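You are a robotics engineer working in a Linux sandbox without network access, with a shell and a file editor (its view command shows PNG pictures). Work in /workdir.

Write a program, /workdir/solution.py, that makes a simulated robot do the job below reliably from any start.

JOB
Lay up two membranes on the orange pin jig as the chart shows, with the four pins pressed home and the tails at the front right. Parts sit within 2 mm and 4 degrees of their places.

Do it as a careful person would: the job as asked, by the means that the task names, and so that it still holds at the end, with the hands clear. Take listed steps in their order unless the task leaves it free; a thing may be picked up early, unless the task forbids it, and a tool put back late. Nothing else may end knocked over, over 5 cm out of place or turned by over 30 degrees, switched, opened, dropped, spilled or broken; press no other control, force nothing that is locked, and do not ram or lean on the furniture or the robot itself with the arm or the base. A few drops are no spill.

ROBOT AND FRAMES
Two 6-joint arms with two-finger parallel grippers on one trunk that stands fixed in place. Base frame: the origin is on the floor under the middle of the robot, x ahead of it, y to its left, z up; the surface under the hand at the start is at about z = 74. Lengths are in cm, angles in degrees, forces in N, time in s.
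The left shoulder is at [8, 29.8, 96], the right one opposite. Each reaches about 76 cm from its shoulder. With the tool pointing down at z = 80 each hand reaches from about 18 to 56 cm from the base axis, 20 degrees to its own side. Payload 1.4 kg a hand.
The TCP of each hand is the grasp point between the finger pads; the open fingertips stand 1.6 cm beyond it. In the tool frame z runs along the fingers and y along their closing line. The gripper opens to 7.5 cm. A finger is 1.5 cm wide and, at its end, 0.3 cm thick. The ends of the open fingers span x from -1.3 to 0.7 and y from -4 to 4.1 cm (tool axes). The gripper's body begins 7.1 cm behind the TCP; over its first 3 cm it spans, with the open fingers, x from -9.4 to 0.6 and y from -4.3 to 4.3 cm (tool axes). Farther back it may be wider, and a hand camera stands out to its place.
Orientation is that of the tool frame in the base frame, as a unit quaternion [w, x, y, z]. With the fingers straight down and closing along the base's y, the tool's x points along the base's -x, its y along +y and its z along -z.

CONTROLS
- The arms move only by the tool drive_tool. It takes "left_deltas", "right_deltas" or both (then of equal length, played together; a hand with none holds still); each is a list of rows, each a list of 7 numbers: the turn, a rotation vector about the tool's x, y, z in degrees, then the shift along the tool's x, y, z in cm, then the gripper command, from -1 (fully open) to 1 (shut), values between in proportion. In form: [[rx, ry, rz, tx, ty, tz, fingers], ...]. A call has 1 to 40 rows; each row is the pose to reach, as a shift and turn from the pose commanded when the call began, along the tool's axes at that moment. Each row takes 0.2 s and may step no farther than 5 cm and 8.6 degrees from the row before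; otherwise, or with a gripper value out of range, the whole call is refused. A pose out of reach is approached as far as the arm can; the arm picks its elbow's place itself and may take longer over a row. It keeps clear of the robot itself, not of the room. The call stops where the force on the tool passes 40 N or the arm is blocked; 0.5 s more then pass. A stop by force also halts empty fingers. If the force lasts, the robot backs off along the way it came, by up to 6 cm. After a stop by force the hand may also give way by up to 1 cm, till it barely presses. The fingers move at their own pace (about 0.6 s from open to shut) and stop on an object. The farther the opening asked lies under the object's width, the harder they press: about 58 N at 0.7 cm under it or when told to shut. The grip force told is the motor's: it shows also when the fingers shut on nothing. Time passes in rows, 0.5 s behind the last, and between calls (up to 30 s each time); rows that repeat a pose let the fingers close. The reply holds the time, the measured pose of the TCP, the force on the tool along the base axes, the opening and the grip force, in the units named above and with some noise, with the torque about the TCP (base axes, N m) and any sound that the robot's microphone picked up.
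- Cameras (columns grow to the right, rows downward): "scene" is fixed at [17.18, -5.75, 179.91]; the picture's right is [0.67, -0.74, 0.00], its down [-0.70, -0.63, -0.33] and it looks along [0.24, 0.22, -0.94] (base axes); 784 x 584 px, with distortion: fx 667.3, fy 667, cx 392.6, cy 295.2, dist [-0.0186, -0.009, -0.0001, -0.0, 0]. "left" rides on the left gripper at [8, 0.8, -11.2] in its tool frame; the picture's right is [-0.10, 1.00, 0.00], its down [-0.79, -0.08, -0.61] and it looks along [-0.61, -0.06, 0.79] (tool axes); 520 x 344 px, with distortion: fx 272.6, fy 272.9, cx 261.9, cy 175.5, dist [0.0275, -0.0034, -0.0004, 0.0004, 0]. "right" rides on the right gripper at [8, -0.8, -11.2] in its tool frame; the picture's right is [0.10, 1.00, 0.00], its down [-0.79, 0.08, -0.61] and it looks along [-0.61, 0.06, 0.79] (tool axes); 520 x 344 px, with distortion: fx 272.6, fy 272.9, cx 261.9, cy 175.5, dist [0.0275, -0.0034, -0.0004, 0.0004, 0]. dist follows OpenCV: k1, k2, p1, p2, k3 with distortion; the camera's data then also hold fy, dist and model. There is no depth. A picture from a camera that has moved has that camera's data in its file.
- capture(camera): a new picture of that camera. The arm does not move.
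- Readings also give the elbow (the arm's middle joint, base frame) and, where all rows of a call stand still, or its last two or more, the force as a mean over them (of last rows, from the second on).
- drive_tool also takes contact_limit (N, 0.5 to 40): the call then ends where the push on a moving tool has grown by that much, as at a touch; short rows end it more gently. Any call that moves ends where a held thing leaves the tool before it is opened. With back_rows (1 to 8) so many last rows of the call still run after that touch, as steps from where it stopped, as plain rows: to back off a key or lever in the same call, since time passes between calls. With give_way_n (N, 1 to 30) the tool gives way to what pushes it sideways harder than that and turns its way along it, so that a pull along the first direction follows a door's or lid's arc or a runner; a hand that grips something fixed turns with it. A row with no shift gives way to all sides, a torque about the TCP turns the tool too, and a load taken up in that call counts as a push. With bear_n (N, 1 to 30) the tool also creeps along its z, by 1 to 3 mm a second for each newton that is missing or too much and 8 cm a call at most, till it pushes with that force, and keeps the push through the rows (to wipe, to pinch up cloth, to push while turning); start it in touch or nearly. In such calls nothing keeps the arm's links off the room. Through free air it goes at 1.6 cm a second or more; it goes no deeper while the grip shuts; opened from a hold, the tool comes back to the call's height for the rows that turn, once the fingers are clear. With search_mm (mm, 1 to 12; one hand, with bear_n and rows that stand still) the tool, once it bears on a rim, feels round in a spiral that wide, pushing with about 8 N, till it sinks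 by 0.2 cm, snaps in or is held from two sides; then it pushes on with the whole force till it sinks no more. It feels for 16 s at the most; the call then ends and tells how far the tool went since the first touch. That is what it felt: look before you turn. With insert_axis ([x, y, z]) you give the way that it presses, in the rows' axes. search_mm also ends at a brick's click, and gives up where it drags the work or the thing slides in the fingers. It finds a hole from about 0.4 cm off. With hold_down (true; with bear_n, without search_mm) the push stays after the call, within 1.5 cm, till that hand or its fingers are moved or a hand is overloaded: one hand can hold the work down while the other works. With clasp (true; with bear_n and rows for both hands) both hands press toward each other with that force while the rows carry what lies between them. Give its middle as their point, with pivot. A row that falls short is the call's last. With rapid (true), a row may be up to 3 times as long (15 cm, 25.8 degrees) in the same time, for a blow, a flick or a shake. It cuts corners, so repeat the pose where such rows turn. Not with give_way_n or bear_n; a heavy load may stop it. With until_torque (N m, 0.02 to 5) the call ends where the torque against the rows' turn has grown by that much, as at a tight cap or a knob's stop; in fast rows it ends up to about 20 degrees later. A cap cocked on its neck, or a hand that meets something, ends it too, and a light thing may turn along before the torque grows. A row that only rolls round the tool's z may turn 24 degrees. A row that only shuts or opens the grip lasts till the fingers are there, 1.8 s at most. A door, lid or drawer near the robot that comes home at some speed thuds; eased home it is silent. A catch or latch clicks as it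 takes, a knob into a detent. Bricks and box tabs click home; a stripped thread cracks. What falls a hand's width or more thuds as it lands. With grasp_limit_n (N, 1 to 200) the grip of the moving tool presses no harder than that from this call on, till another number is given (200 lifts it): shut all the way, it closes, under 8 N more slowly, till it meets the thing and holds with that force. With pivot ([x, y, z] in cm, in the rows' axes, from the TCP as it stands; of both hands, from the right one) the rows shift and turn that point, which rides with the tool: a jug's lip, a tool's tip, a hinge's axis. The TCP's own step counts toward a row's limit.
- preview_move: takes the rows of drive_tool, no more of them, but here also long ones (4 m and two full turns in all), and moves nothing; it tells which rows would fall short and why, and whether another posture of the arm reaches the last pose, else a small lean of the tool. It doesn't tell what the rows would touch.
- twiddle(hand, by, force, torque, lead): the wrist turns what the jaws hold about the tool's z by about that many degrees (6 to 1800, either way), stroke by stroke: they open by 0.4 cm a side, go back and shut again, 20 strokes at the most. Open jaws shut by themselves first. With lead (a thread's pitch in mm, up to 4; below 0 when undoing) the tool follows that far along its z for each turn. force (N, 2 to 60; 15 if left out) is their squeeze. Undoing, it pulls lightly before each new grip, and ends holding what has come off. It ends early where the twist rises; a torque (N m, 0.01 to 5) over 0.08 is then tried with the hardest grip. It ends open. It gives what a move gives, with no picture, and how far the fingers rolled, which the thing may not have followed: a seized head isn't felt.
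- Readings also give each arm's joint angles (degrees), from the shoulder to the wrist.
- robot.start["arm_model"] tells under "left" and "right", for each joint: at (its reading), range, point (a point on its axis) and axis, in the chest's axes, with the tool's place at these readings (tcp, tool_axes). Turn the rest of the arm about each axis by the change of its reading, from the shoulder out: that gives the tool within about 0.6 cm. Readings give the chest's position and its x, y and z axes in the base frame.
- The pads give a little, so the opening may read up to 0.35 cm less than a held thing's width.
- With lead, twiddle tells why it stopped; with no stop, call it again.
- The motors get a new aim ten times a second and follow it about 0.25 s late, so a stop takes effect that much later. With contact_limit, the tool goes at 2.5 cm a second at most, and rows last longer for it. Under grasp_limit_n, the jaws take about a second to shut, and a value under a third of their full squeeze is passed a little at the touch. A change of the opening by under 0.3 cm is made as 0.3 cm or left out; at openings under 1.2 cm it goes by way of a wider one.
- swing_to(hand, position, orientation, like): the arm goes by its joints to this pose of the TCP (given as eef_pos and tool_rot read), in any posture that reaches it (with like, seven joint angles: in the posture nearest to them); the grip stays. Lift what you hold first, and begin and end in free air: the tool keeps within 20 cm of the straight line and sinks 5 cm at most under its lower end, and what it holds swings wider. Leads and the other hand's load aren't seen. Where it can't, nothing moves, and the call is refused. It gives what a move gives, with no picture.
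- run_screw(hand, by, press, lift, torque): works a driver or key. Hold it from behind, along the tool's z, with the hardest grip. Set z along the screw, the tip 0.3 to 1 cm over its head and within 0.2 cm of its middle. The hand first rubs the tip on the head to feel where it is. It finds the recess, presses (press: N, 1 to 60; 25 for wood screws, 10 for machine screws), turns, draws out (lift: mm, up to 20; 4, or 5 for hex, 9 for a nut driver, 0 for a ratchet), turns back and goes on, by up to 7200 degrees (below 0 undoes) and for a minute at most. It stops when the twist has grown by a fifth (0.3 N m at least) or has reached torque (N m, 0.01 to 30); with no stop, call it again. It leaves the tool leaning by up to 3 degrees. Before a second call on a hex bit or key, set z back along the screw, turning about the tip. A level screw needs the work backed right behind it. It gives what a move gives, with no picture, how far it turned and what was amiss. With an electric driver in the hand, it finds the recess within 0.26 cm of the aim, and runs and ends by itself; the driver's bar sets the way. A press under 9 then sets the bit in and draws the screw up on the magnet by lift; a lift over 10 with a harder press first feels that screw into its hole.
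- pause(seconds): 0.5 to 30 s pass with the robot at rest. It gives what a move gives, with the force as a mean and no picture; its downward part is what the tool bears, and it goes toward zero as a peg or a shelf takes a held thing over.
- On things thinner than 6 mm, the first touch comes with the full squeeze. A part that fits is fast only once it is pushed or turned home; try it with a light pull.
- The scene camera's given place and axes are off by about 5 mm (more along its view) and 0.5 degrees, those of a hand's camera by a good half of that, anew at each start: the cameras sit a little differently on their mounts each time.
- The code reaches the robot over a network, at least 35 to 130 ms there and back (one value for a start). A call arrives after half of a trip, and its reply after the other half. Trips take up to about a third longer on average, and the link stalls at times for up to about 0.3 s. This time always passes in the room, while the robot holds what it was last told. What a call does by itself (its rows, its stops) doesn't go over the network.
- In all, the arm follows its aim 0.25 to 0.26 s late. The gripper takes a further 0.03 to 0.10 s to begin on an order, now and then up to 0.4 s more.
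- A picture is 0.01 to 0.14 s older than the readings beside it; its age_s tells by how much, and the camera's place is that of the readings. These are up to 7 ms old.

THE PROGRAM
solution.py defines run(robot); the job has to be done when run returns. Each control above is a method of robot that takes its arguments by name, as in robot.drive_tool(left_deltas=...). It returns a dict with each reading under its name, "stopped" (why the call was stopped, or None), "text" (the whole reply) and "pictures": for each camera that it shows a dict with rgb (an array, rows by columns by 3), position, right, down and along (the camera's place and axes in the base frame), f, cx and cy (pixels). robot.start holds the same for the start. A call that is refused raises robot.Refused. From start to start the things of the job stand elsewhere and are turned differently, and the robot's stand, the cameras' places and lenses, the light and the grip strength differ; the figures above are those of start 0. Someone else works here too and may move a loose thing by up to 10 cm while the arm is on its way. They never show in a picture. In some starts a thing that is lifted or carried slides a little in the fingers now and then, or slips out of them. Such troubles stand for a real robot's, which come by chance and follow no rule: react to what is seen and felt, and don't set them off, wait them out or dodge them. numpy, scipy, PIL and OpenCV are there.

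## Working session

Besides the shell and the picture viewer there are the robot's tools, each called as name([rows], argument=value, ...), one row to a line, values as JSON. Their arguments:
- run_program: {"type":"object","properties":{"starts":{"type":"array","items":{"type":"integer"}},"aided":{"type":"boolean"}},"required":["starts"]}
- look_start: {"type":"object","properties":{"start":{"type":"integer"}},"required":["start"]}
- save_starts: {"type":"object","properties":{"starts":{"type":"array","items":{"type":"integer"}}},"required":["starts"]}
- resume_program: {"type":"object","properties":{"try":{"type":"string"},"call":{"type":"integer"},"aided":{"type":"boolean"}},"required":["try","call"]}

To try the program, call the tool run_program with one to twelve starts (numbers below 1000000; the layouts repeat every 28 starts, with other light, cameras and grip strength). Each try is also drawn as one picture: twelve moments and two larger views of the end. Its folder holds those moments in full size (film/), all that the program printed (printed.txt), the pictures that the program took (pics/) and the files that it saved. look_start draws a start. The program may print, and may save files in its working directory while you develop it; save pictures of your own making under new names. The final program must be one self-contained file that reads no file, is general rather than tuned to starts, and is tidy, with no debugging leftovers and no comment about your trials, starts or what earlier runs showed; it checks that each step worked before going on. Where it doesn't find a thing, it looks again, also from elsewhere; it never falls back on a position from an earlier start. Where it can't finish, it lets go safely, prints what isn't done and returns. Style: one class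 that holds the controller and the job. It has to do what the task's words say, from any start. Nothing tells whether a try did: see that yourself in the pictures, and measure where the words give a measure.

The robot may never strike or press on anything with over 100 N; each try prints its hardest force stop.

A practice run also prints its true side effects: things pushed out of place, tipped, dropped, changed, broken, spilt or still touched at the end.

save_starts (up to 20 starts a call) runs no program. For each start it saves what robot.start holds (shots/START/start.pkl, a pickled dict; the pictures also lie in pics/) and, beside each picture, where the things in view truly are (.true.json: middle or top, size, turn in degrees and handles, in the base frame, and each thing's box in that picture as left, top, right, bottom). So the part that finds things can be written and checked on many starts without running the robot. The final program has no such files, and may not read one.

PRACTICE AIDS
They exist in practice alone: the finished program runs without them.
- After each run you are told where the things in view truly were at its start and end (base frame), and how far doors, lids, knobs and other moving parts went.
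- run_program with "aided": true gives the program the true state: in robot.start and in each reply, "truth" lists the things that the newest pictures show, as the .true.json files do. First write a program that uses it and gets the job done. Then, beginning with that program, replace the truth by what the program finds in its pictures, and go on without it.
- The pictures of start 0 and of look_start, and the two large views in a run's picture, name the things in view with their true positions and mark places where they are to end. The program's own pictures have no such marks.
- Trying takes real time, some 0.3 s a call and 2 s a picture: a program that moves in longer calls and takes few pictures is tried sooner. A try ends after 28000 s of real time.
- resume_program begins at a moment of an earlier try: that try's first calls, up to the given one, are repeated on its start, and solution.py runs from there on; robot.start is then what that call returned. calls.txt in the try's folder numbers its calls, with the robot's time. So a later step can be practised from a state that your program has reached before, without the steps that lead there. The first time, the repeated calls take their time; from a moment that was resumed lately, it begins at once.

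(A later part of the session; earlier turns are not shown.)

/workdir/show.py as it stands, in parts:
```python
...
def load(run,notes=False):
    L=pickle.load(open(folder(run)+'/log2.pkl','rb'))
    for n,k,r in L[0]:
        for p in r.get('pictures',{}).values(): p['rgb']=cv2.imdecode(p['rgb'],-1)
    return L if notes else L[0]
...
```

View /workdir/pics/a.png

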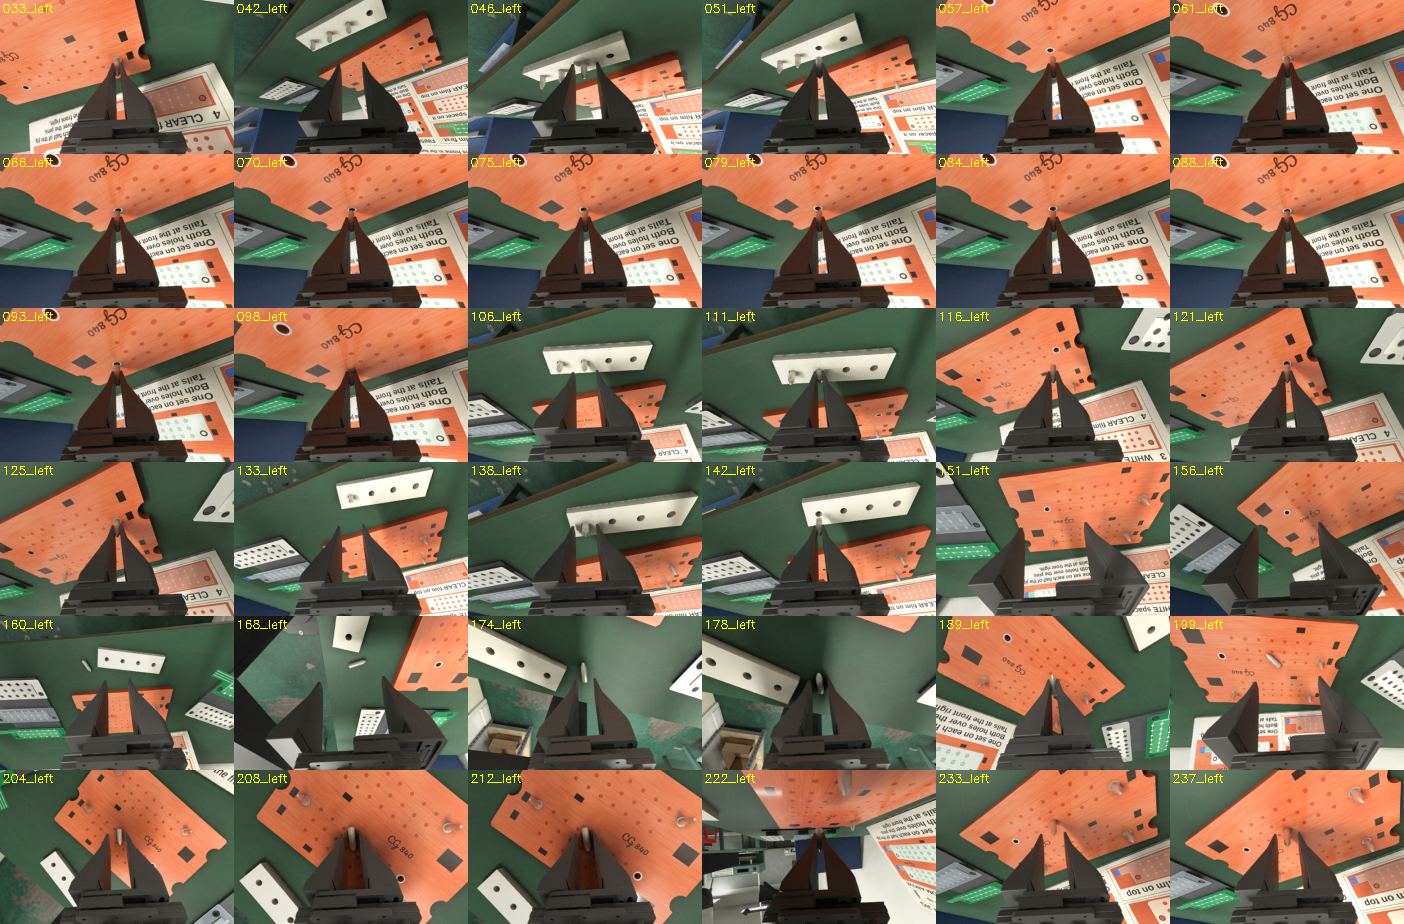

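```bash
cd /workdir && cat runs/079_start203/pics/033_left.json; cat > sig.py <<'EOF'
import sys, glob, json, os, cv2, numpy as np
# per picture: finger opening (from the dark fingertips' gap) is not needed; the TCP path tells the visits
M = {'left': ([8, .8, -11.2], [[-.10, 1, 0], [-.79, -.08, -.61], [-.61, -.06, .79]]),
     'right': ([8, -.8, -11.2], [[.10, 1, 0], [-.79, .08, -.61], [-.61, .06, .79]])}
for d in sorted(glob.glob(f'runs/{sys.argv[1]}_*')):
    out = []
    for f in sorted(glob.glob(d + '/pics/*.json')):
        n, cam = os.path.basename(f)[:-5].split('_')
        if cam == 'scene':
            if int(n): out.append(f'S{n}')
            continue
        if int(n) == 0: continue
        j = json.load(open(f))
        R = np.array([j['right'], j['down'], j['along']]).T @ np.array(M[cam][1])
        p = np.array(j['position']) - R @ M[cam][0]
        out.append((int(n), cam[0], p))
    # visits: runs of low pictures near one place
    vis, cur = [], None
    for o in out:
        if isinstance(o, str): vis.append(o); cur = None; continue
        n, c, p = o
        high = p[2] > 84.5
        if cur and cur[1] == c and cur[4] == high and (high or np.linalg.norm(cur[2][:2] - p[:2]) < 4): cur[3] += 1; cur[2] = p
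        else: cur = [n, c, p, 1, high]; vis.append(cur)
    print(d[5:], ' '.join(v if isinstance(v, str) else (f'^{v[3]}' if v[4] else f'{v[1]}{v[0]}({v[2][0]:.0f},{v[2][1]:.0f})x{v[3]}') for v in vis))
EOF
python3 sig.py 079
```

```text
{"position": [44.1, 20.62, 87.5], "right": [0.3227, 0.9459, 0.033], "down": [0.6097, -0.2345, 0.7572], "along": [0.724, -0.2242, -0.6524], "f": 272.6, "cx": 261.9, "cy": 175.5, "fy": 272.9, "dist": [0.0275, -0.0034, -0.0004, 0.0004, 0], "model": "radial", "age_s": 0.114}079_start200 S003 ^1 ^1 l12(24,2)x5 l25(44,28)x6 l43(24,9)x5 l56(44,12)x9 ^1 l82(24,6)x4 l93(35,28)x6 l110(24,13)x5 l123(35,12)x7 l143(34,49)x4 l155(43,21)x4 ^2 r175(52,-5)x6 r192(34,22)x4 ^1 l208(33,-6)x5 l222(34,20)x3 ^1 l234(42,46)x4 l246(43,20)x3 ^1 l258(25,52)x4 l269(43,21)x3 ^1 l281(42,-3)x6 l297(34,23)x3 ^1
079_start201 S003 ^1 ^1 l12(29,10)x5 l25(49,18)x6 l42(29,6)x5 l55(49,2)x6 l73(30,3)x5 l85(41,18)x12 l116(29,13)x5 l129(41,2)x5 l144(39,39)x4 l157(48,10)x3 ^1 r171(41,-23)x4 r184(57,-25)x4 r197(39,10)x4 ^1 l213(48,37)x4 l225(48,10)x6 ^1 r244(38,-23)x4 r256(39,10)x3 ^1 l269(30,41)x4 l282(48,10)x3 ^1 r295(47,-24)x4 r306(39,10)x4 ^1
079_start202 S004 ^2 ^2 ^1 ^1 ^1 l31(28,17)x5 l44(49,23)x7 l64(28,14)x5 l77(49,7)x10 l104(27,10)x5 l116(41,23)x5 l131(27,7)x5 l143(41,7)x6 l160(42,47)x4 l172(48,15)x3 ^1 r187(51,-13)x6 r204(39,16)x4 ^1 l219(51,47)x4 l232(48,15)x6 ^1 r251(34,-20)x1 r257(35,-24)x5 r271(38,14)x4 ^1 l285(33,47)x5 l299(48,15)x3 ^1 r314(42,-17)x5 r327(38,16)x4 ^1
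079_start203 S004 ^1 ^1 l14(33,16)x5 l27(54,18)x5 l42(32,12)x5 l55(54,1)x20 ^1 l106(32,9)x4 l116(46,17)x6 l133(31,5)x5 l148(44,3)x5 ^1 l164(33,1)x7 l189(46,12)x4 ^1 l206(46,10)x6 ^1 l233(46,9)x3 l242(46,1)x10 l267(45,42)x6 l283(54,12)x4 ^1 r298(55,-23)x6 r314(45,6)x3 ^1 l327(53,38)x6 l343(54,12)x4 ^1 l357(36,-20)x6 l372(45,10)x6 ^1 l391(36,45)x6 l406(54,10)x4 ^1 r421(46,-23)x5 r435(46,6)x4 ^1
079_start204 S003 ^1 ^2 l15(30,4)x4 l26(49,7)x6 ^1 r48(30,-1)x4 r58(49,-7)x6 ^1 l79(30,7)x4 l90(40,7)x6 r109(30,3)x5 r121(40,-7)x7 l142(43,28)x5 l156(39,-0)x3 ^1 r170(47,-30)x4 r182(47,-2)x3 ^1 r195(29,-26)x4 r206(39,1)x3 ^1 l220(53,29)x4 l232(47,2)x3 ^1 r245(38,-27)x5 r259(39,1)x3 ^1 l272(35,30)x4 l284(47,-0)x3 ^1
079_start205 S003 ^1 ^1 ^1 l18(35,1)x5 l30(55,20)x6 l48(35,4)x7 l65(58,4)x5 ^1 l82(35,-2)x4 l92(47,18)x15 ^1 l132(35,-6)x5 l144(50,2)x12 l174(47,41)x1 l176(47,46)x7 l194(54,17)x5 ^1 r212(49,-19)x4 r227(55,-24)x5 r241(48,6)x4 ^1 l255(57,40)x6 l272(47,10)x3 ^1 l284(36,-20)x4 l295(56,12)x4 ^1 l309(38,45)x6 l325(55,17)x4 ^1 ^1 r342(45,-24)x5 r356(48,6)x7 ^1
079_start206 S003 ^1 ^1 l12(30,21)x5 l25(49,23)x18 ^1 l72(29,18)x5 l85(49,7)x6 ^1 l105(29,14)x4 l115(40,23)x6 l133(28,11)x5 l146(40,7)x5 l161(38,46)x4 l173(48,15)x5 ^1 r191(51,-23)x6 r208(39,14)x6 ^1 l227(47,43)x6 l244(48,15)x3 ^1 l257(37,-13)x4 l268(39,15)x3 ^1 l281(29,48)x4 l292(48,15)x5 ^1 r310(44,-18)x5 r323(39,14)x9 ^1
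079_start207 S003 ^2 ^2 ^1 ^1 ^1 l31(27,17)x6 l46(49,23)x8 l68(27,13)x5 l80(49,7)x10 ^1 l108(27,23)x4 l118(41,23)x9 l141(27,20)x5 l153(41,8)x6 l170(37,44)x4 l182(48,15)x3 ^1 r196(49,-19)x4 r207(39,15)x3 ^1 l220(45,46)x4 l233(48,15)x3 ^1 l245(33,-10)x5 l258(39,16)x7 ^1 l279(28,43)x4 l290(48,15)x4 ^1 ^1 r308(40,-15)x5 r321(39,15)x4 ^1
079_start208 S004 ^1 ^1 l14(31,7)x5 l27(54,13)x9 l52(31,4)x5 l65(54,-2)x7 l85(31,1)x5 l97(45,13)x9 r123(31,-3)x5 r136(46,-3)x8 l159(42,35)x4 l171(53,8)x7 ^1 r194(52,-28)x4 r206(44,5)x6 ^1 l226(51,35)x4 l238(53,8)x9 ^1 r264(35,-25)x4 r275(44,5)x3 ^1 r287(44,-27)x4 r299(44,5)x5 ^1 l316(33,35)x4 l328(53,8)x5 ^1
079_start209 S004 ^1 ^1 l14(32,11)x5 l27(54,13)x6 ^1 r49(34,2)x4 r59(53,-3)x9 ^1 l87(33,7)x4 l98(45,13)x6 ^1 r119(33,5)x6 r134(45,-2)x5 r149(52,-26)x4 r161(44,5)x5 ^1 l178(46,42)x4 l191(53,10)x6 ^1 r211(35,-31)x4 r223(44,5)x5 ^1 l239(55,42)x4 l252(53,8)x3 ^1 r266(44,-31)x4 r278(44,3)x5 ^1 l295(37,40)x4 l306(53,10)x5 ^1
079_start221 S003 ^1 ^1 r15(34,-7)x5 r27(42,-5)x14 l64(33,4)x4 ^1 l80(33,1)x4 l90(41,12)x7 r111(34,-4)x5 r124(50,-5)x8 ^1 l149(34,10)x5 l164(50,12)x5 ^1 ^1 l187(33,-1)x3 l197(47,4)x2 ^1 ^1 r212(58,-6)x2 r218(48,-7)x4 r230(36,-8)x1 l235(29,15)x3 l242(35,13)x1 r247(41,-9)x3 r254(30,-5)x1 l259(20,9)x3 l267(28,18)x1 ^1 l277(47,2)x1 l280(49,20)x3 ^1 l292(23,16)x3 l299(32,14)x1 l302(26,5)x3 l310(28,13)x1 ^2 l324(26,13)x3 l331(33,19)x1 r336(50,-4)x4 l347(30,18)x3 l355(37,16)x1 l358(34,7)x3 l365(38,5)x1 l369(46,7)x5 l382(34,-1)x2 ^1 l393(44,35)x6 l408(50,7)x5 ^1 r425(53,-21)x4 r437(42,5)x4 ^1 l451(53,36)x6 ^1 l470(51,25)x4 l482(50,7)x3 ^1 r494(35,-24)x4 r506(42,5)x7 ^1 l527(35,35)x5 l540(50,7)x3 ^1 r552(44,-22)x5 r566(42,5)x5 ^1
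079_start226 S003 ^2 ^2 ^1 r25(33,3)x6 r40(49,-9)x6 ^1 l61(32,10)x4 l72(46,7)x10 r100(33,-1)x4 r113(33,6)x5 r125(57,-7)x7 ^1 r150(35,-11)x2 ^1 l160(37,-9)x2 l168(54,9)x51 ^1 ^1 r285(33,4)x3 r295(53,-0)x2 ^1 l308(61,15)x3 l315(49,17)x1 r320(56,-12)x3 r327(55,-3)x1 l331(55,13)x3 l339(47,11)x1 r343(42,-12)x3 r351(53,-7)x1 l355(49,16)x3 l362(45,11)x1 r367(48,-11)x3 r374(56,-3)x1 l380(59,12)x3 l387(51,16)x1 l391(28,16)x3 l399(25,5)x1 r403(29,-10)x3 r410(40,-10)x1 r414(30,4)x3 r421(33,-4)x1 r425(56,-5)x3 r432(52,1)x1 r437(30,-1)x3 r444(38,-10)x1 l449(59,1)x3 l457(53,4)x1 r461(54,-9)x3 r468(50,-7)x1 r472(34,-8)x4 r483(33,3)x3 r490(41,-0)x1 l494(37,12)x4 l503(41,14)x1 ^1 l509(50,4)x3 l518(34,5)x2 ^1 l530(45,35)x4 l541(54,7)x3 ^1 r553(52,-25)x5 r567(46,3)x4 ^1 r580(33,-27)x5 r594(46,3)x4 ^1 l609(54,39)x4 ^1 l623(54,36)x5 l636(54,7)x5 ^1 r653(42,-26)x4 r664(46,3)x5 ^1 l680(36,34)x4 l692(54,7)x5 ^1
```

```bash
cd /workdir && cat > sheet2.py <<'EOF'
import sys, glob, cv2, numpy as np, os
cols, scale, ims = int(sys.argv[1]), float(sys.argv[2]), []
for spec in sys.argv[3:]:
    run, a, b, step = spec.split(':')
    fs = [f for f in sorted(glob.glob(f'runs/{run}/pics/*.png')) if int(a) <= int(os.path.basename(f).split('_')[0]) <= int(b)][::int(step)]
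    for f in fs:
        im = cv2.resize(cv2.imread(f), (int(520*scale), int(344*scale)), interpolation=cv2.INTER_AREA)
        cv2.putText(im, run[-3:] + ' ' + os.path.basename(f)[:-4], (2, 12), 0, 0.4, (0, 255, 255), 1)
        ims.append(im)
while len(ims) % cols: ims.append(0*ims[0])
cv2.imwrite('pics/a.png', np.vstack([np.hstack(ims[i:i+cols]) for i in range(0, len(ims), cols)]))
EOF
python3 sheet2.py 5 0.55 079_start221:455:478:1 079_start226:609:628:1 079_start226:160:282:6
```

```text
(no output)
```

View /workdir/pics/a.png

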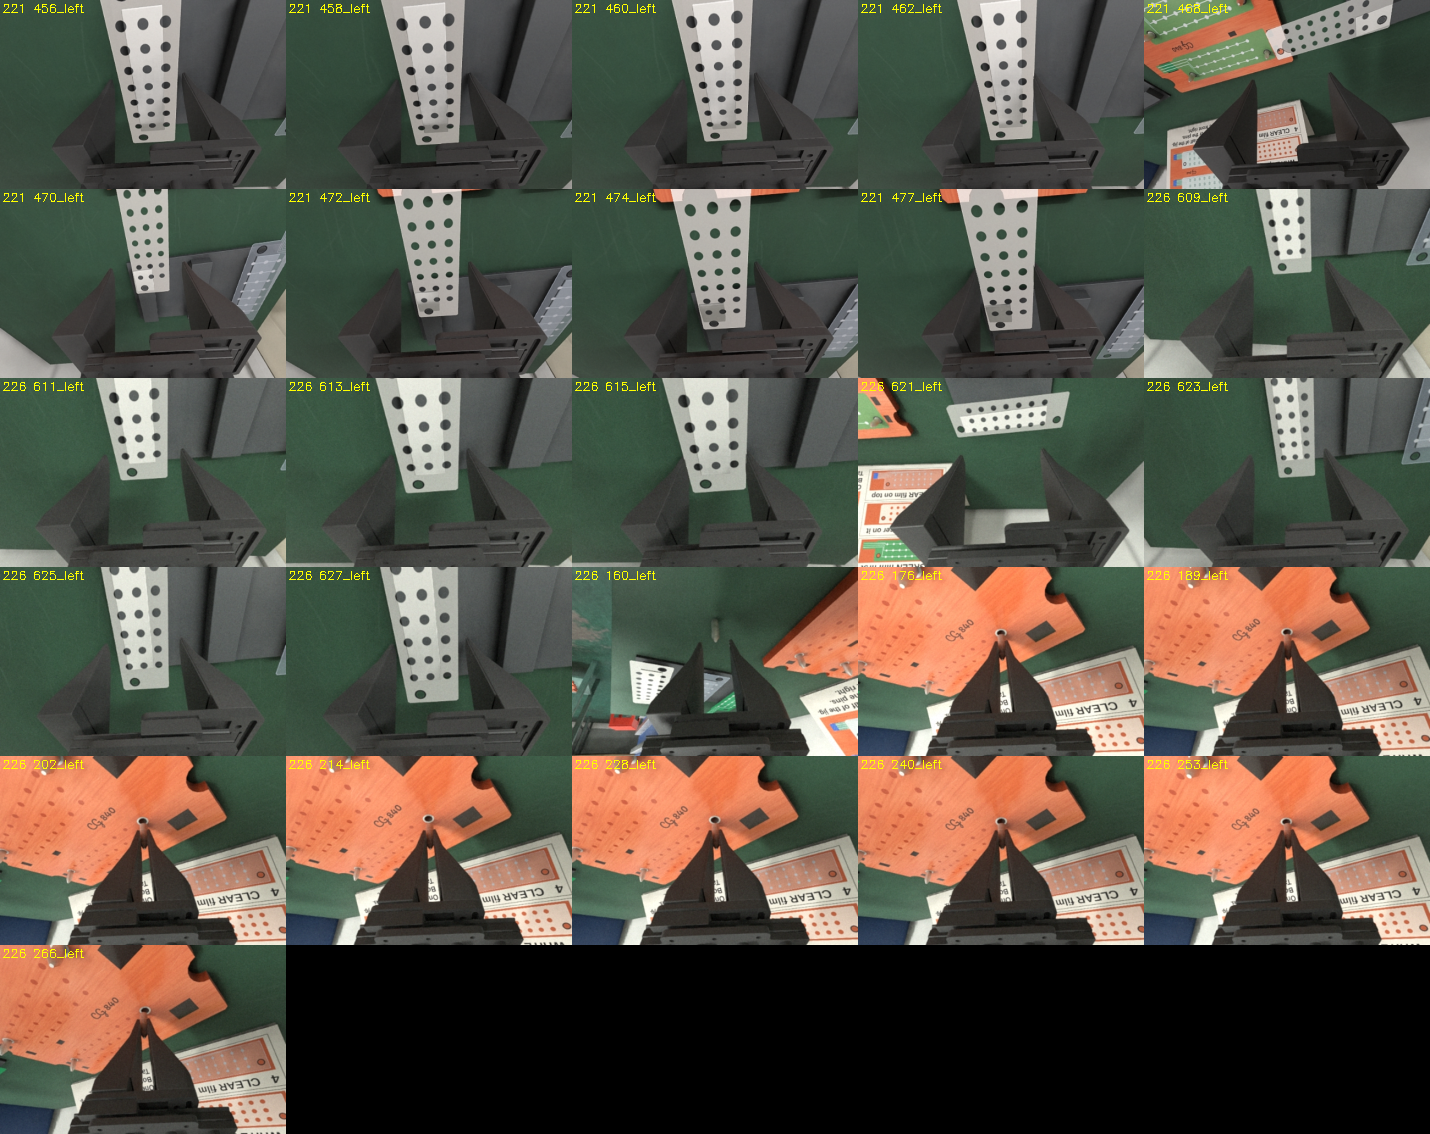

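run_program(starts=[210,211,212,213,214,215,216,217,218,219,220,222])

```text
start 210: the program ran to its end; ended at 384 s after 290 calls; force stops 0; side effects: none; picture: runs/080_start210/film.png
truly, at the start (base frame, cm): pin jig middle [43.5, 19.0, 74.6], turned -90.0 degrees; clear keypad film middle [35.3, 51.2, 76.0], turned -123.0 degrees; green keypad film middle [42.9, 46.3, 76.0], turned -123.0 degrees; white spacer film middle [51.5, 43.0, 76.0], turned -123.0 degrees; white spacer film middle [35.7, -6.4, 76.0], turned -102.0 degrees; clear keypad film middle [44.1, -10.1, 76.0], turned -102.0 degrees; green keypad film middle [52.9, -11.9, 76.0], turned -102.0 degrees; register pin middle [30.8, 29.1, 75.7], turned -98.0 degrees; register pin middle [30.3, 25.8, 75.7], turned -98.0 degrees; register pin middle [29.8, 22.4, 75.7], turned -98.0 degrees; register pin middle [29.3, 19.0, 75.7], turned -98.0 degrees; pin block middle [30.0, 24.1, 74.6], turned -98.0 degrees; film rest middle [44.5, -8.2, 75.0], turned -102.0 degrees; film rest middle [43.9, 47.9, 75.0], turned -123.0 degrees
truly, at the end (base frame, cm): pin jig middle [43.6, 19.0, 74.6], turned -90.0 degrees; clear keypad film middle [39.4, 18.3, 75.4], turned -90.0 degrees; green keypad film middle [47.8, 18.3, 75.2], turned -90.0 degrees; white spacer film middle [39.4, 20.2, 75.3], turned -90.0 degrees; white spacer film middle [47.7, 20.1, 75.3], turned -90.0 degrees; clear keypad film middle [47.8, 18.3, 75.4], turned -90.0 degrees; green keypad film middle [39.4, 18.3, 75.2], turned -90.0 degrees; register pin middle [49.1, 12.3, 75.7], turned -119.0 degrees; register pin middle [49.1, 28.1, 75.7], turned -92.0 degrees; register pin middle [40.7, 28.1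, 75.7], turned -70.0 degrees; register pin middle [40.7, 12.3, 75.7], turned -76.0 degrees; film rest middle [43.9, 47.9, 75.0], turned -123.0 degrees; pin block middle [29.8, 24.0, 74.6], turned -99.0 degrees; digital scale tare button middle [51.2, -70.5, 97.9], slid to -0.0 (shut 0.0, open 0.2); digital scale middle [59.8, -65.0, 96.9], turned -90.0 degrees
truly, parts that move: digital scale tare button slides from 0 (shut) to 2 (open) mm: -0 at the start, -0 to -0 on the way, -0 at the end
Done: both membranes are laid up.

start 211: the program ran to its end; ended at 439 s after 315 calls; force stops 0; side effects: none; picture: runs/080_start211/film.png
truly, at the start (base frame, cm): pin jig middle [48.5, 4.0, 74.6], turned -90.0 degrees; clear keypad film middle [44.9, 32.7, 76.0], turned -85.0 degrees; green keypad film middle [53.9, 33.5, 76.0], turned -85.0 degrees; white spacer film middle [62.7, 36.1, 76.0], turned -85.0 degrees; white spacer film middle [39.5, -27.3, 76.0], turned -71.0 degrees; clear keypad film middle [48.7, -26.3, 76.0], turned -71.0 degrees; green keypad film middle [57.2, -23.4, 76.0], turned -71.0 degrees; register pin middle [33.3, 0.5, 75.7], turned -101.0 degrees; register pin middle [32.7, -2.8, 75.7], turned -101.0 degrees; register pin middle [32.0, -6.2, 75.7], turned -101.0 degrees; register pin middle [31.4, -9.5, 75.7], turned -101.0 degrees; film rest middle [53.7, 35.4, 75.0], turned -85.0 degrees; film rest middle [48.1, -24.5, 75.0], turned -71.0 degrees
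truly, at the end (base frame, cm): pin jig middle [48.8, 3.8, 74.6], turned -90.0 degrees; clear keypad film middle [53.0, 3.1, 75.4], turned -90.0 degrees; green keypad film middle [52.9, 3.1, 75.2], turned -90.0 degrees; white spacer film middle [53.0, 5.0, 75.3], turned -90.0 degrees; white spacer film middle [44.6, 5.1, 75.3], turned -90.0 degrees; clear keypad film middle [44.6, 3.1, 75.4], turned -90.0 degrees; green keypad film middle [44.6, 3.1, 75.2], turned -90.0 degrees; register pin middle [54.3, 12.9, 75.7], turned -103.0 degrees; register pin middle [54.3, -2.9, 75.7], turned -97.0 degrees; register pin middle [45.9, 12.9, 75.7], turned -115.0 degrees; register pin middle [45.9, -2.9, 75.7], turned -62.0 degrees; film rest middle [49.6, 35.0, 75.0], turned -85.0 degrees; film rest middle [48.1, -24.5, 75.0], turned -71.0 degrees
Done: both membranes are laid up.

start 212: the program ran to its end; ended at 347 s after 288 calls; force stops 0; side effects: none; picture: runs/080_start212/film.png
truly, at the start (base frame, cm): pin jig middle [38.5, 9.0, 74.6], turned -90.0 degrees; clear keypad film middle [21.9, 37.1, 76.0], turned -96.0 degrees; green keypad film middle [30.9, 36.2, 76.0], turned -96.0 degrees; white spacer film middle [40.0, 37.2, 76.0], turned -96.0 degrees; white spacer film middle [24.1, -20.8, 76.0], turned -71.0 degrees; clear keypad film middle [33.2, -19.7, 76.0], turned -71.0 degrees; green keypad film middle [41.7, -16.8, 76.0], turned -71.0 degrees; register pin middle [22.2, 14.7, 75.7], turned -85.0 degrees; register pin middle [22.5, 11.3, 75.7], turned -85.0 degrees; register pin middle [22.8, 7.9, 75.7], turned -85.0 degrees; register pin middle [23.1, 4.5, 75.7], turned -85.0 degrees; film rest middle [32.6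, -17.9, 75.0], turned -71.0 degrees; pin block middle [22.7, 9.6, 74.6], turned -85.0 degrees; film rest middle [31.1, 38.1, 75.0], turned -96.0 degrees; lay-up chart middle [60.8, 15.3, 87.3], turned -90.0 degrees
truly, at the end (base frame, cm): pin jig middle [38.5, 9.0, 74.6], turned -90.0 degrees; clear keypad film middle [42.7, 8.3, 75.4], turned -90.0 degrees; green keypad film middle [42.7, 8.3, 75.2], turned -90.0 degrees; white spacer film middle [42.7, 10.2, 75.3], turned -90.0 degrees; white spacer film middle [34.2, 10.2, 75.3], turned -90.0 degrees; clear keypad film middle [34.3, 8.3, 75.4], turned -90.0 degrees; green keypad film middle [34.3, 8.3, 75.2], turned -90.0 degrees; register pin middle [35.6, 2.3, 75.7], turned -84.0 degrees; register pin middle [44.0, 18.1, 75.7], turned -25.0 degrees; register pin middle [35.6, 18.1, 75.7], turned -23.0 degrees; register pin middle [44.0, 2.3, 75.7], turned -32.0 degrees; film rest middle [31.1, 38.1, 75.0], turned -96.0 degrees; film rest middle [32.6, -17.9, 75.0], turned -71.0 degrees; door lever middle [-1.1, 77.2, 102.1], turned to -0.0 degrees (shut 0.0, open 40.0); pin block middle [22.6, 9.8, 74.6], turned -86.0 degrees
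truly, parts that move: door lever turns from 0 (shut) to 40 (open) degrees: -0 at the start, -0 to -0 on the way, -0 at the end
Done: both membranes are laid up.

start 213: the program ran to its end; ended at 377 s after 291 calls; force stops 0; side effects: none; picture: runs/080_start213/film.png
truly, at the start (base frame, cm): pin jig middle [48.5, 4.0, 74.6], turned -90.0 degrees; clear keypad film middle [39.3, 31.9, 76.0], turned -86.0 degrees; green keypad film middle [48.2, 32.5, 76.0], turned -86.0 degrees; white spacer film middle [57.1, 35.1, 76.0], turned -86.0 degrees; white spacer film middle [32.7, -19.5, 76.0], turned -91.0 degrees; clear keypad film middle [41.6, -21.5, 76.0], turned -91.0 degrees; green keypad film middle [50.6, -21.6, 76.0], turned -91.0 degrees; register pin middle [31.5, 10.7, 75.7], turned -87.0 degrees; register pin middle [31.7, 7.3, 75.7], turned -87.0 degrees; register pin middle [31.9, 3.9, 75.7], turned -87.0 degrees; register pin middle [32.1, 0.5, 75.7], turned -87.0 degrees; pin block middle [31.8, 5.6, 74.6], turned -87.0 degrees; film rest middle [41.7, -19.6, 75.0], turned -91.0 degrees; film rest middle [48.1, 34.4, 75.0], turned -86.0 degrees
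truly, at the end (base frame, cm): pin jig middle [48.5, 4.0, 74.6], turned -90.0 degrees; clear keypad film middle [52.7, 3.2, 75.4], turned -90.0 degrees; green keypad film middle [52.7, 3.2, 75.2], turned -90.0 degrees; white spacer film middle [44.3, 5.2, 75.3], turned -90.0 degrees; white spacer film middle [52.7, 5.1, 75.3], turned -90.0 degrees; clear keypad film middle [44.3, 3.3, 75.4], turned -90.0 degrees; green keypad film middle [44.3, 3.3, 75.2], turned -90.0 degrees; register pin middle [45.6, 13.1, 75.7], turned -103.0 degrees; register pin middle [54.0, 13.1, 75.7], turned -111.0 degrees; register pin middle [45.6, -2.7, 75.7], turned -60.0 degrees; register pin middle [54.0, -2.7, 75.7], turned -92.0 degrees; film rest middle [48.1, 34.4, 75.0], turned -86.0 degrees; film rest middle [41.7, -19.6, 75.0], turned -91.0 degrees
Done: both membranes are laid up.

start 214: the program ran to its end; ended at 389 s after 300 calls; force stops 0; side effects: none; picture: runs/080_start214/film.png
truly, at the start (base frame, cm): pin jig middle [43.5, 14.0, 74.6], turned -90.0 degrees; clear keypad film middle [34.4, 41.6, 76.0], turned -74.0 degrees; green keypad film middle [43.1, 44.0, 76.0], turned -74.0 degrees; white spacer film middle [51.2, 48.3, 76.0], turned -74.0 degrees; white spacer film middle [37.2, -11.0, 76.0], turned -102.0 degrees; clear keypad film middle [45.6, -14.8, 76.0], turned -102.0 degrees; green keypad film middle [54.4, -16.8, 76.0], turned -102.0 degrees; register pin middle [30.4, 18.9, 75.7], turned -102.0 degrees; register pin middle [29.7, 15.6, 75.7], turned -102.0 degrees; register pin middle [29.0, 12.2, 75.7], turned -102.0 degrees; register pin middle [28.3, 8.9, 75.7], turned -102.0 degrees; pin block middle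 [29.4, 13.9, 74.6], turned -102.0 degrees; film rest middle [42.5, 45.9, 75.0], turned -74.0 degrees; lay-up chart middle [70.5, 21.7, 87.3], turned -90.0 degrees; film rest middle [46.0, -13.0, 75.0], turned -102.0 degrees; digital scale middle [59.8, -70.0, 96.9], turned -90.0 degrees
truly, at the end (base frame, cm): pin jig middle [43.5, 14.0, 74.6], turned -90.0 degrees; clear keypad film middle [47.7, 13.3, 75.4], turned -90.0 degrees; green keypad film middle [47.8, 13.3, 75.2], turned -90.0 degrees; white spacer film middle [39.4, 15.2, 75.3], turned -90.0 degrees; white spacer film middle [47.7, 15.2, 75.3], turned -90.0 degrees; clear keypad film middle [39.4, 13.3, 75.4], turned -90.0 degrees; green keypad film middle [39.4, 13.3, 75.2], turned -90.0 degrees; register pin middle [49.0, 23.1, 75.7], turned -87.0 degrees; register pin middle [49.0, 7.3, 75.7], turned -83.0 degrees; register pin middle [40.6, 23.1, 75.7], turned -58.0 degrees; register pin middle [40.6, 7.3, 75.7], turned -75.0 degrees; film rest middle [42.5, 45.9, 75.0], turned -74.0 degrees; digital scale tare button middle [51.2, -75.5, 97.9], slid to -0.0 (shut 0.0, open 0.2); pin block middle [29.3, 13.9, 74.6], turned -102.0 degrees; digital scale middle [59.8, -70.0, 96.9], turned -90.0 degrees; door lever middle [3.9, 82.2, 102.1], turned to -0.0 degrees (shut 0.0, open 40.0)
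truly, parts that move: door lever turns from 0 (shut) to 40 (open) degrees: -0 at the start, -0 to -0 on the way, -0 at the end; digital scale tare button slides from 0 (shut) to 2 (open) mm: -0 at the start, -0 to -0 on the way, -0 at the end
Done: both membranes are laid up.

start 215: the program ran to its end; ended at 378 s after 305 calls; force stops 0; side effects: none; picture: runs/080_start215/film.png
truly, at the start (base frame, cm): pin jig middle [48.5, 9.0, 74.6], turned -90.0 degrees; clear keypad film middle [41.1, 38.2, 76.0], turned -80.0 degrees; green keypad film middle [49.9, 39.8, 76.0], turned -80.0 degrees; white spacer film middle [58.5, 43.3, 76.0], turned -80.0 degrees; white spacer film middle [41.1, -21.7, 76.0], turned -91.0 degrees; clear keypad film middle [50.1, -23.7, 76.0], turned -91.0 degrees; green keypad film middle [59.1, -23.8, 76.0], turned -91.0 degrees; register pin middle [32.5, 18.6, 75.7], turned -84.0 degrees; register pin middle [32.9, 15.3, 75.7], turned -84.0 degrees; register pin middle [33.3, 11.9, 75.7], turned -84.0 degrees; register pin middle [33.6, 8.5, 75.7], turned -84.0 degrees; pin block middle [33.1, 13.6, 74.6], turned -84.0 degrees; film rest middle [50.1, -21.8, 75.0], turned -91.0 degrees; film rest middle [49.6, 41.7, 75.0], turned -80.0 degrees
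truly, at the end (base frame, cm): pin jig middle [48.6, 9.0, 74.6], turned -90.0 degrees; clear keypad film middle [52.8, 8.3, 75.4], turned -90.0 degrees; green keypad film middle [52.7, 8.2, 75.2], turned -90.0 degrees; white spacer film middle [52.7, 10.1, 75.3], turned -90.0 degrees; white spacer film middle [44.4, 10.2, 75.3], turned -90.0 degrees; clear keypad film middle [44.4, 8.3, 75.4], turned -90.0 degrees; green keypad film middle [44.4, 8.3, 75.2], turned -90.0 degrees; register pin middle [54.1, 18.1, 75.7], turned -91.0 degrees; register pin middle [54.1, 2.3, 75.7], turned -116.0 degrees; register pin middle [45.7, 18.1, 75.7], turned -96.0 degrees; register pin middle [45.7, 2.3, 75.7], turned -112.0 degrees; film rest middle [47.1, 41.1, 75.0], turned -80.0 degrees; pin block middle [33.0, 13.8, 74.6], turned -84.0 degrees; film rest middle [47.5, -22.2, 75.0], turned -91.0 degrees
Done: both membranes are laid up.

start 216: the program ran to its end; ended at 576 s after 435 calls; force stops 0; side effects: none; picture: runs/080_start216/film.png
truly, at the start (base frame, cm): pin jig middle [46.9, 6.0, 74.6], turned -76.0 degrees; clear keypad film middle [35.6, 36.1, 76.0], turned -100.0 degrees; green keypad film middle [44.4, 34.6, 76.0], turned -100.0 degrees; white spacer film middle [53.6, 34.9, 76.0], turned -100.0 degrees; white spacer film middle [35.6, -26.2, 76.0], turned -76.0 degrees; clear keypad film middle [44.8, -25.8, 76.0], turned -76.0 degrees; green keypad film middle [53.6, -23.7, 76.0], turned -76.0 degrees; register pin middle [30.1, 16.9, 75.7], turned -104.0 degrees; register pin middle [29.2, 13.6, 75.7], turned -104.0 degrees; register pin middle [28.4, 10.3, 75.7], turned -104.0 degrees; register pin middle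 [27.6, 7.0, 75.7], turned -104.0 degrees; pin block middle [28.8, 11.9, 74.6], turned -104.0 degrees; film rest middle [44.4, -24.0, 75.0], turned -76.0 degrees; film rest middle [44.8, 36.5, 75.0], turned -100.0 degrees; lay-up chart middle [72.3, 2.2, 87.3], turned -91.0 degrees
truly, at the end (base frame, cm): pin jig middle [47.0, 5.9, 74.6], turned -76.0 degrees; clear keypad film middle [51.3, 6.2, 75.4], turned -76.0 degrees; green keypad film middle [51.3, 6.3, 75.2], turned -76.0 degrees; white spacer film middle [50.8, 8.1, 75.3], turned -76.0 degrees; white spacer film middle [42.6, 6.1, 75.3], turned -76.0 degrees; clear keypad film middle [43.1, 4.3, 75.4], turned -76.0 degrees; green keypad film middle [43.1, 4.3, 75.2], turned -76.0 degrees; register pin middle [50.2, 16.1, 75.7], turned -94.0 degrees; register pin middle [54.0, 0.8, 75.7], turned -81.0 degrees; register pin middle [42.0, 14.1, 75.7], turned -70.0 degrees; register pin middle [45.8, -1.2, 75.7], turned -81.0 degrees; film rest middle [44.8, 36.5, 75.0], turned -100.0 degrees; film rest middle [44.4, -24.0, 75.0], turned -76.0 degrees; pin block middle [28.8, 11.9, 74.6], turned -104.0 degrees
Done: both membranes are laid up.

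start 217: the program ran to its end; ended at 486 s after 387 calls; force stops 0; side effects: none; picture: runs/080_start217/film.png
truly, at the start (base frame, cm): pin jig middle [53.5, 19.0, 74.6], turned -90.0 degrees; clear keypad film middle [44.0, 47.8, 76.0], turned -73.0 degrees; green keypad film middle [52.6, 50.4, 76.0], turned -73.0 degrees; white spacer film middle [60.7, 54.8, 76.0], turned -73.0 degrees; white spacer film middle [48.7, -11.5, 76.0], turned -94.0 degrees; clear keypad film middle [57.5, -14.1, 76.0], turned -94.0 degrees; green keypad film middle [66.5, -14.8, 76.0], turned -94.0 degrees; register pin middle [38.1, 15.4, 75.7], turned -86.0 degrees; register pin middle [38.3, 12.0, 75.7], turned -86.0 degrees; register pin middle [38.5, 8.6, 75.7], turned -86.0 degrees; register pin middle [38.8, 5.2, 75.7], turned -86.0 degrees; pin block middle [38.4, 10.3, 74.6], turned -86.0 degrees; film rest middle [52.0, 52.2, 75.0], turned -73.0 degrees
truly, at the end (base frame, cm): pin jig middle [51.4, 15.3, 74.6], turned -89.0 degrees; clear keypad film middle [55.7, 14.6, 75.4], turned -89.0 degrees; green keypad film middle [55.6, 14.6, 75.2], turned -89.0 degrees; white spacer film middle [55.6, 16.6, 75.3], turned -89.0 degrees; white spacer film middle [47.2, 16.4, 75.3], turned -90.0 degrees; clear keypad film middle [47.2, 14.5, 75.4], turned -89.0 degrees; green keypad film middle [47.2, 14.5, 75.2], turned -89.0 degrees; register pin middle [56.8, 24.4, 75.7], turned -93.0 degrees; register pin middle [57.0, 8.6, 75.7], turned -101.0 degrees; register pin middle [48.4, 24.3, 75.7], turned -85.0 degrees; register pin middle [48.6, 8.5, 75.7], turned -124.0 degrees; film rest middle [49.6, 50.9, 75.0], turned -73.0 degrees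; door lever middle [13.9, 87.2, 102.1], turned to -0.0 degrees (shut 0.0, open 40.0); pin block middle [38.4, 10.8, 74.6], turned -86.0 degrees
truly, parts that move: door lever turns from 0 (shut) to 40 (open) degrees: -0 at the start, -0 to -0 on the way, -0 at the end
Done: both membranes are laid up.

start 218: the program ran to its end; ended at 432 s after 297 calls; force stops 0; side effects: none; picture: runs/080_start218/film.png
truly, at the start (base frame, cm): pin jig middle [48.5, 4.0, 74.6], turned -90.0 degrees; clear keypad film middle [41.3, 36.0, 76.0], turned -114.0 degrees; green keypad film middle [49.5, 32.3, 76.0], turned -114.0 degrees; white spacer film middle [58.5, 30.4, 76.0], turned -114.0 degrees; white spacer film middle [40.1, -22.3, 76.0], turned -121.0 degrees; clear keypad film middle [46.8, -28.5, 76.0], turned -121.0 degrees; green keypad film middle [54.6, -33.1, 76.0], turned -121.0 degrees; register pin middle [31.6, 5.0, 75.7], turned -73.0 degrees; register pin middle [32.6, 1.7, 75.7], turned -73.0 degrees; register pin middle [33.7, -1.5, 75.7], turned -73.0 degrees; register pin middle [34.7, -4.8, 75.7], turned -73.0 degrees; pin block middle [33.1, 0.1, 74.6], turned -73.0 degrees; film rest middle [47.8, -26.8, 75.0], turned -121.0 degrees; film rest middle [50.3, 34.1, 75.0], turned -114.0 degrees
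truly, at the end (base frame, cm): pin jig middle [49.9, 4.6, 74.6], turned -88.0 degrees; clear keypad film middle [54.1, 4.1, 75.4], turned -87.0 degrees; green keypad film middle [54.1, 4.1, 75.2], turned -88.0 degrees; white spacer film middle [45.7, 5.7, 75.3], turned -88.0 degrees; white spacer film middle [54.0, 5.9, 75.3], turned -88.0 degrees; clear keypad film middle [45.8, 3.8, 75.4], turned -88.0 degrees; green keypad film middle [45.7, 3.7, 75.2], turned -88.0 degrees; register pin middle [55.0, 13.9, 75.7], turned -106.0 degrees; register pin middle [46.6, 13.6, 75.7], turned -108.0 degrees; register pin middle [47.3, -2.2, 75.7], turned -52.0 degrees; register pin middle [55.7, -1.9, 75.7], turned -72.0 degrees; door lever middle [8.9, 72.2, 102.1], turned to -0.0 degrees (shut 0.0, open 40.0); film rest middle [50.3, 34.1, 75.0], turned -114.0 degrees; film rest middle [47.8, -26.8, 75.0], turned -121.0 degrees
truly, parts that move: door lever turns from 0 (shut) to 40 (open) degrees: -0 at the start, -0 to -0 on the way, -0 at the end
Done: both membranes are laid up.

start 219: the program ran to its end; ended at 337 s after 277 calls; force stops 0; side effects: none; picture: runs/080_start219/film.png
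truly, at the start (base frame, cm): pin jig middle [48.5, 19.0, 74.6], turned -90.0 degrees; clear keypad film middle [37.9, 52.0, 76.0], turned -106.0 degrees; green keypad film middle [46.6, 49.5, 76.0], turned -106.0 degrees; white spacer film middle [55.7, 48.8, 76.0], turned -106.0 degrees; white spacer film middle [37.1, -12.6, 76.0], turned -74.0 degrees; clear keypad film middle [46.3, -12.0, 76.0], turned -74.0 degrees; green keypad film middle [54.9, -9.5, 76.0], turned -74.0 degrees; register pin middle [35.3, 16.6, 75.7], turned -98.0 degrees; register pin middle [34.8, 13.2, 75.7], turned -98.0 degrees; register pin middle [34.3, 9.9, 75.7], turned -98.0 degrees; register pin middle [33.9, 6.5, 75.7], turned -98.0 degrees; pin block middle [34.6, 11.6, 74.6], turned -98.0 degrees; film rest middle [47.1, 51.3, 75.0], turned -106.0 degrees; film rest middle [45.8, -10.1, 75.0], turned -74.0 degrees; lay-up chart middle [73.7, 10.9, 87.3], turned -86.0 degrees; digital scale middle [64.8, -65.0, 96.9], turned -90.0 degrees
truly, at the end (base frame, cm): pin jig middle [48.6, 19.0, 74.6], turned -90.0 degrees; clear keypad film middle [52.8, 18.3, 75.4], turned -90.0 degrees; green keypad film middle [52.7, 18.2, 75.2], turned -90.0 degrees; white spacer film middle [44.5, 20.2, 75.3], turned -90.0 degrees; white spacer film middle [52.8, 20.2, 75.3], turned -90.0 degrees; clear keypad film middle [44.3, 18.3, 75.4], turned -90.0 degrees; green keypad film middle [44.4, 18.3, 75.2], turned -90.0 degrees; register pin middle [54.1, 28.1, 75.7], turned -89.0 degrees; register pin middle [54.1, 12.3, 75.7], turned -101.0 degrees; register pin middle [45.7, 28.1, 75.7], turned -93.0 degrees; register pin middle [45.7, 12.3, 75.7], turned -109.0 degrees; film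 rest middle [47.1, 51.3, 75.0], turned -106.0 degrees; pin block middle [34.5, 11.8, 74.6], turned -97.0 degrees; digital scale middle [64.8, -65.0, 96.9], turned -90.0 degrees
Done: both membranes are laid up.

start 220: the program ran to its end; ended at 344 s after 277 calls; force stops 0; side effects: none; picture: runs/080_start220/film.png
truly, at the start (base frame, cm): pin jig middle [45.8, 7.0, 74.6], turned -90.0 degrees; clear keypad film middle [31.0, 33.7, 76.0], turned -88.0 degrees; green keypad film middle [40.0, 34.0, 76.0], turned -88.0 degrees; white spacer film middle [49.0, 36.2, 76.0], turned -88.0 degrees; white spacer film middle [37.3, -19.0, 76.0], turned -114.0 degrees; clear keypad film middle [44.7, -24.5, 76.0], turned -114.0 degrees; green keypad film middle [52.9, -28.2, 76.0], turned -114.0 degrees; register pin middle [30.8, 8.1, 75.7], turned -85.0 degrees; register pin middle [31.1, 4.7, 75.7], turned -85.0 degrees; register pin middle [31.4, 1.4, 75.7], turned -85.0 degrees; register pin middle [31.6, -2.0, 75.7], turned -85.0 degrees; pin block middle [31.2, 3.0, 74.6], turned -85.0 degrees; film rest middle [45.5, -22.7, 75.0], turned -114.0 degrees; film rest middle [40.0, 35.9, 75.0], turned -88.0 degrees; lay-up chart middle [68.8, 13.6, 87.3], turned -83.0 degrees
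truly, at the end (base frame, cm): pin jig middle [45.8, 7.0, 74.6], turned -90.0 degrees; clear keypad film middle [50.0, 6.3, 75.4], turned -90.0 degrees; green keypad film middle [50.0, 6.2, 75.2], turned -90.0 degrees; white spacer film middle [50.1, 8.2, 75.3], turned -90.0 degrees; white spacer film middle [41.7, 8.2, 75.3], turned -90.0 degrees; clear keypad film middle [41.6, 6.3, 75.4], turned -90.0 degrees; green keypad film middle [41.6, 6.3, 75.2], turned -90.0 degrees; register pin middle [51.3, 16.1, 75.7], turned -106.0 degrees; register pin middle [51.3, 0.3, 75.7], turned -72.0 degrees; register pin middle [42.9, 16.1, 75.7], turned -101.0 degrees; register pin middle [42.9, 0.3, 75.7], turned -116.0 degrees; film rest middle [40.0, 35.9, 75.0], turned -88.0 degrees; film rest middle [45.5, -22.7, 75.0], turned -114.0 degrees
Done: both membranes are laid up.

start 222: the program ran to its end; ended at 403 s after 321 calls; force stops 0; side effects: none; picture: runs/080_start222/film.png
truly, at the start (base frame, cm): pin jig middle [38.5, 9.0, 74.6], turned -90.0 degrees; clear keypad film middle [31.5, 35.2, 76.0], turned -74.0 degrees; green keypad film middle [40.2, 37.7, 76.0], turned -74.0 degrees; white spacer film middle [48.3, 41.9, 76.0], turned -74.0 degrees; white spacer film middle [32.8, -20.6, 76.0], turned -96.0 degrees; clear keypad film middle [41.6, -23.3, 76.0], turned -96.0 degrees; green keypad film middle [50.6, -24.2, 76.0], turned -96.0 degrees; register pin middle [23.5, 9.7, 75.7], turned -88.0 degrees; register pin middle [23.6, 6.3, 75.7], turned -88.0 degrees; register pin middle [23.7, 2.9, 75.7], turned -88.0 degrees; register pin middle [23.8, -0.5, 75.7], turned -88.0 degrees; pin block middle [23.6,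 4.6, 74.6], turned -88.0 degrees; film rest middle [41.8, -21.5, 75.0], turned -96.0 degrees; film rest middle [39.7, 39.5, 75.0], turned -74.0 degrees; lay-up chart middle [66.5, 10.0, 87.3], turned -91.0 degrees; digital scale middle [54.8, -75.0, 96.9], turned -90.0 degrees
truly, at the end (base frame, cm): pin jig middle [38.5, 9.0, 74.6], turned -90.0 degrees; clear keypad film middle [42.8, 8.3, 75.4], turned -90.0 degrees; green keypad film middle [42.8, 8.2, 75.2], turned -90.0 degrees; white spacer film middle [42.8, 10.2, 75.3], turned -90.0 degrees; white spacer film middle [34.3, 10.2, 75.3], turned -90.0 degrees; clear keypad film middle [34.3, 8.3, 75.4], turned -90.0 degrees; green keypad film middle [34.4, 8.3, 75.2], turned -90.0 degrees; register pin middle [44.0, 2.3, 75.7], turned -47.0 degrees; register pin middle [35.7, 18.1, 75.7], turned -28.0 degrees; register pin middle [35.6, 2.3, 75.7], turned -45.0 degrees; register pin middle [44.1, 18.1, 75.7], turned -30.0 degrees; film rest middle [39.7, 39.5, 75.0], turned -74.0 degrees; film rest middle [41.8, -21.5, 75.0], turned -96.0 degrees; door lever middle [-1.1, 77.2, 102.1], turned to -0.0 degrees (shut 0.0, open 40.0); digital scale middle [54.8, -75.0, 96.9], turned -90.0 degrees
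truly, parts that move: door lever turns from 0 (shut) to 40 (open) degrees: -0 at the start, -0 to -0 on the way, -0 at the end
Done: both membranes are laid up.
```

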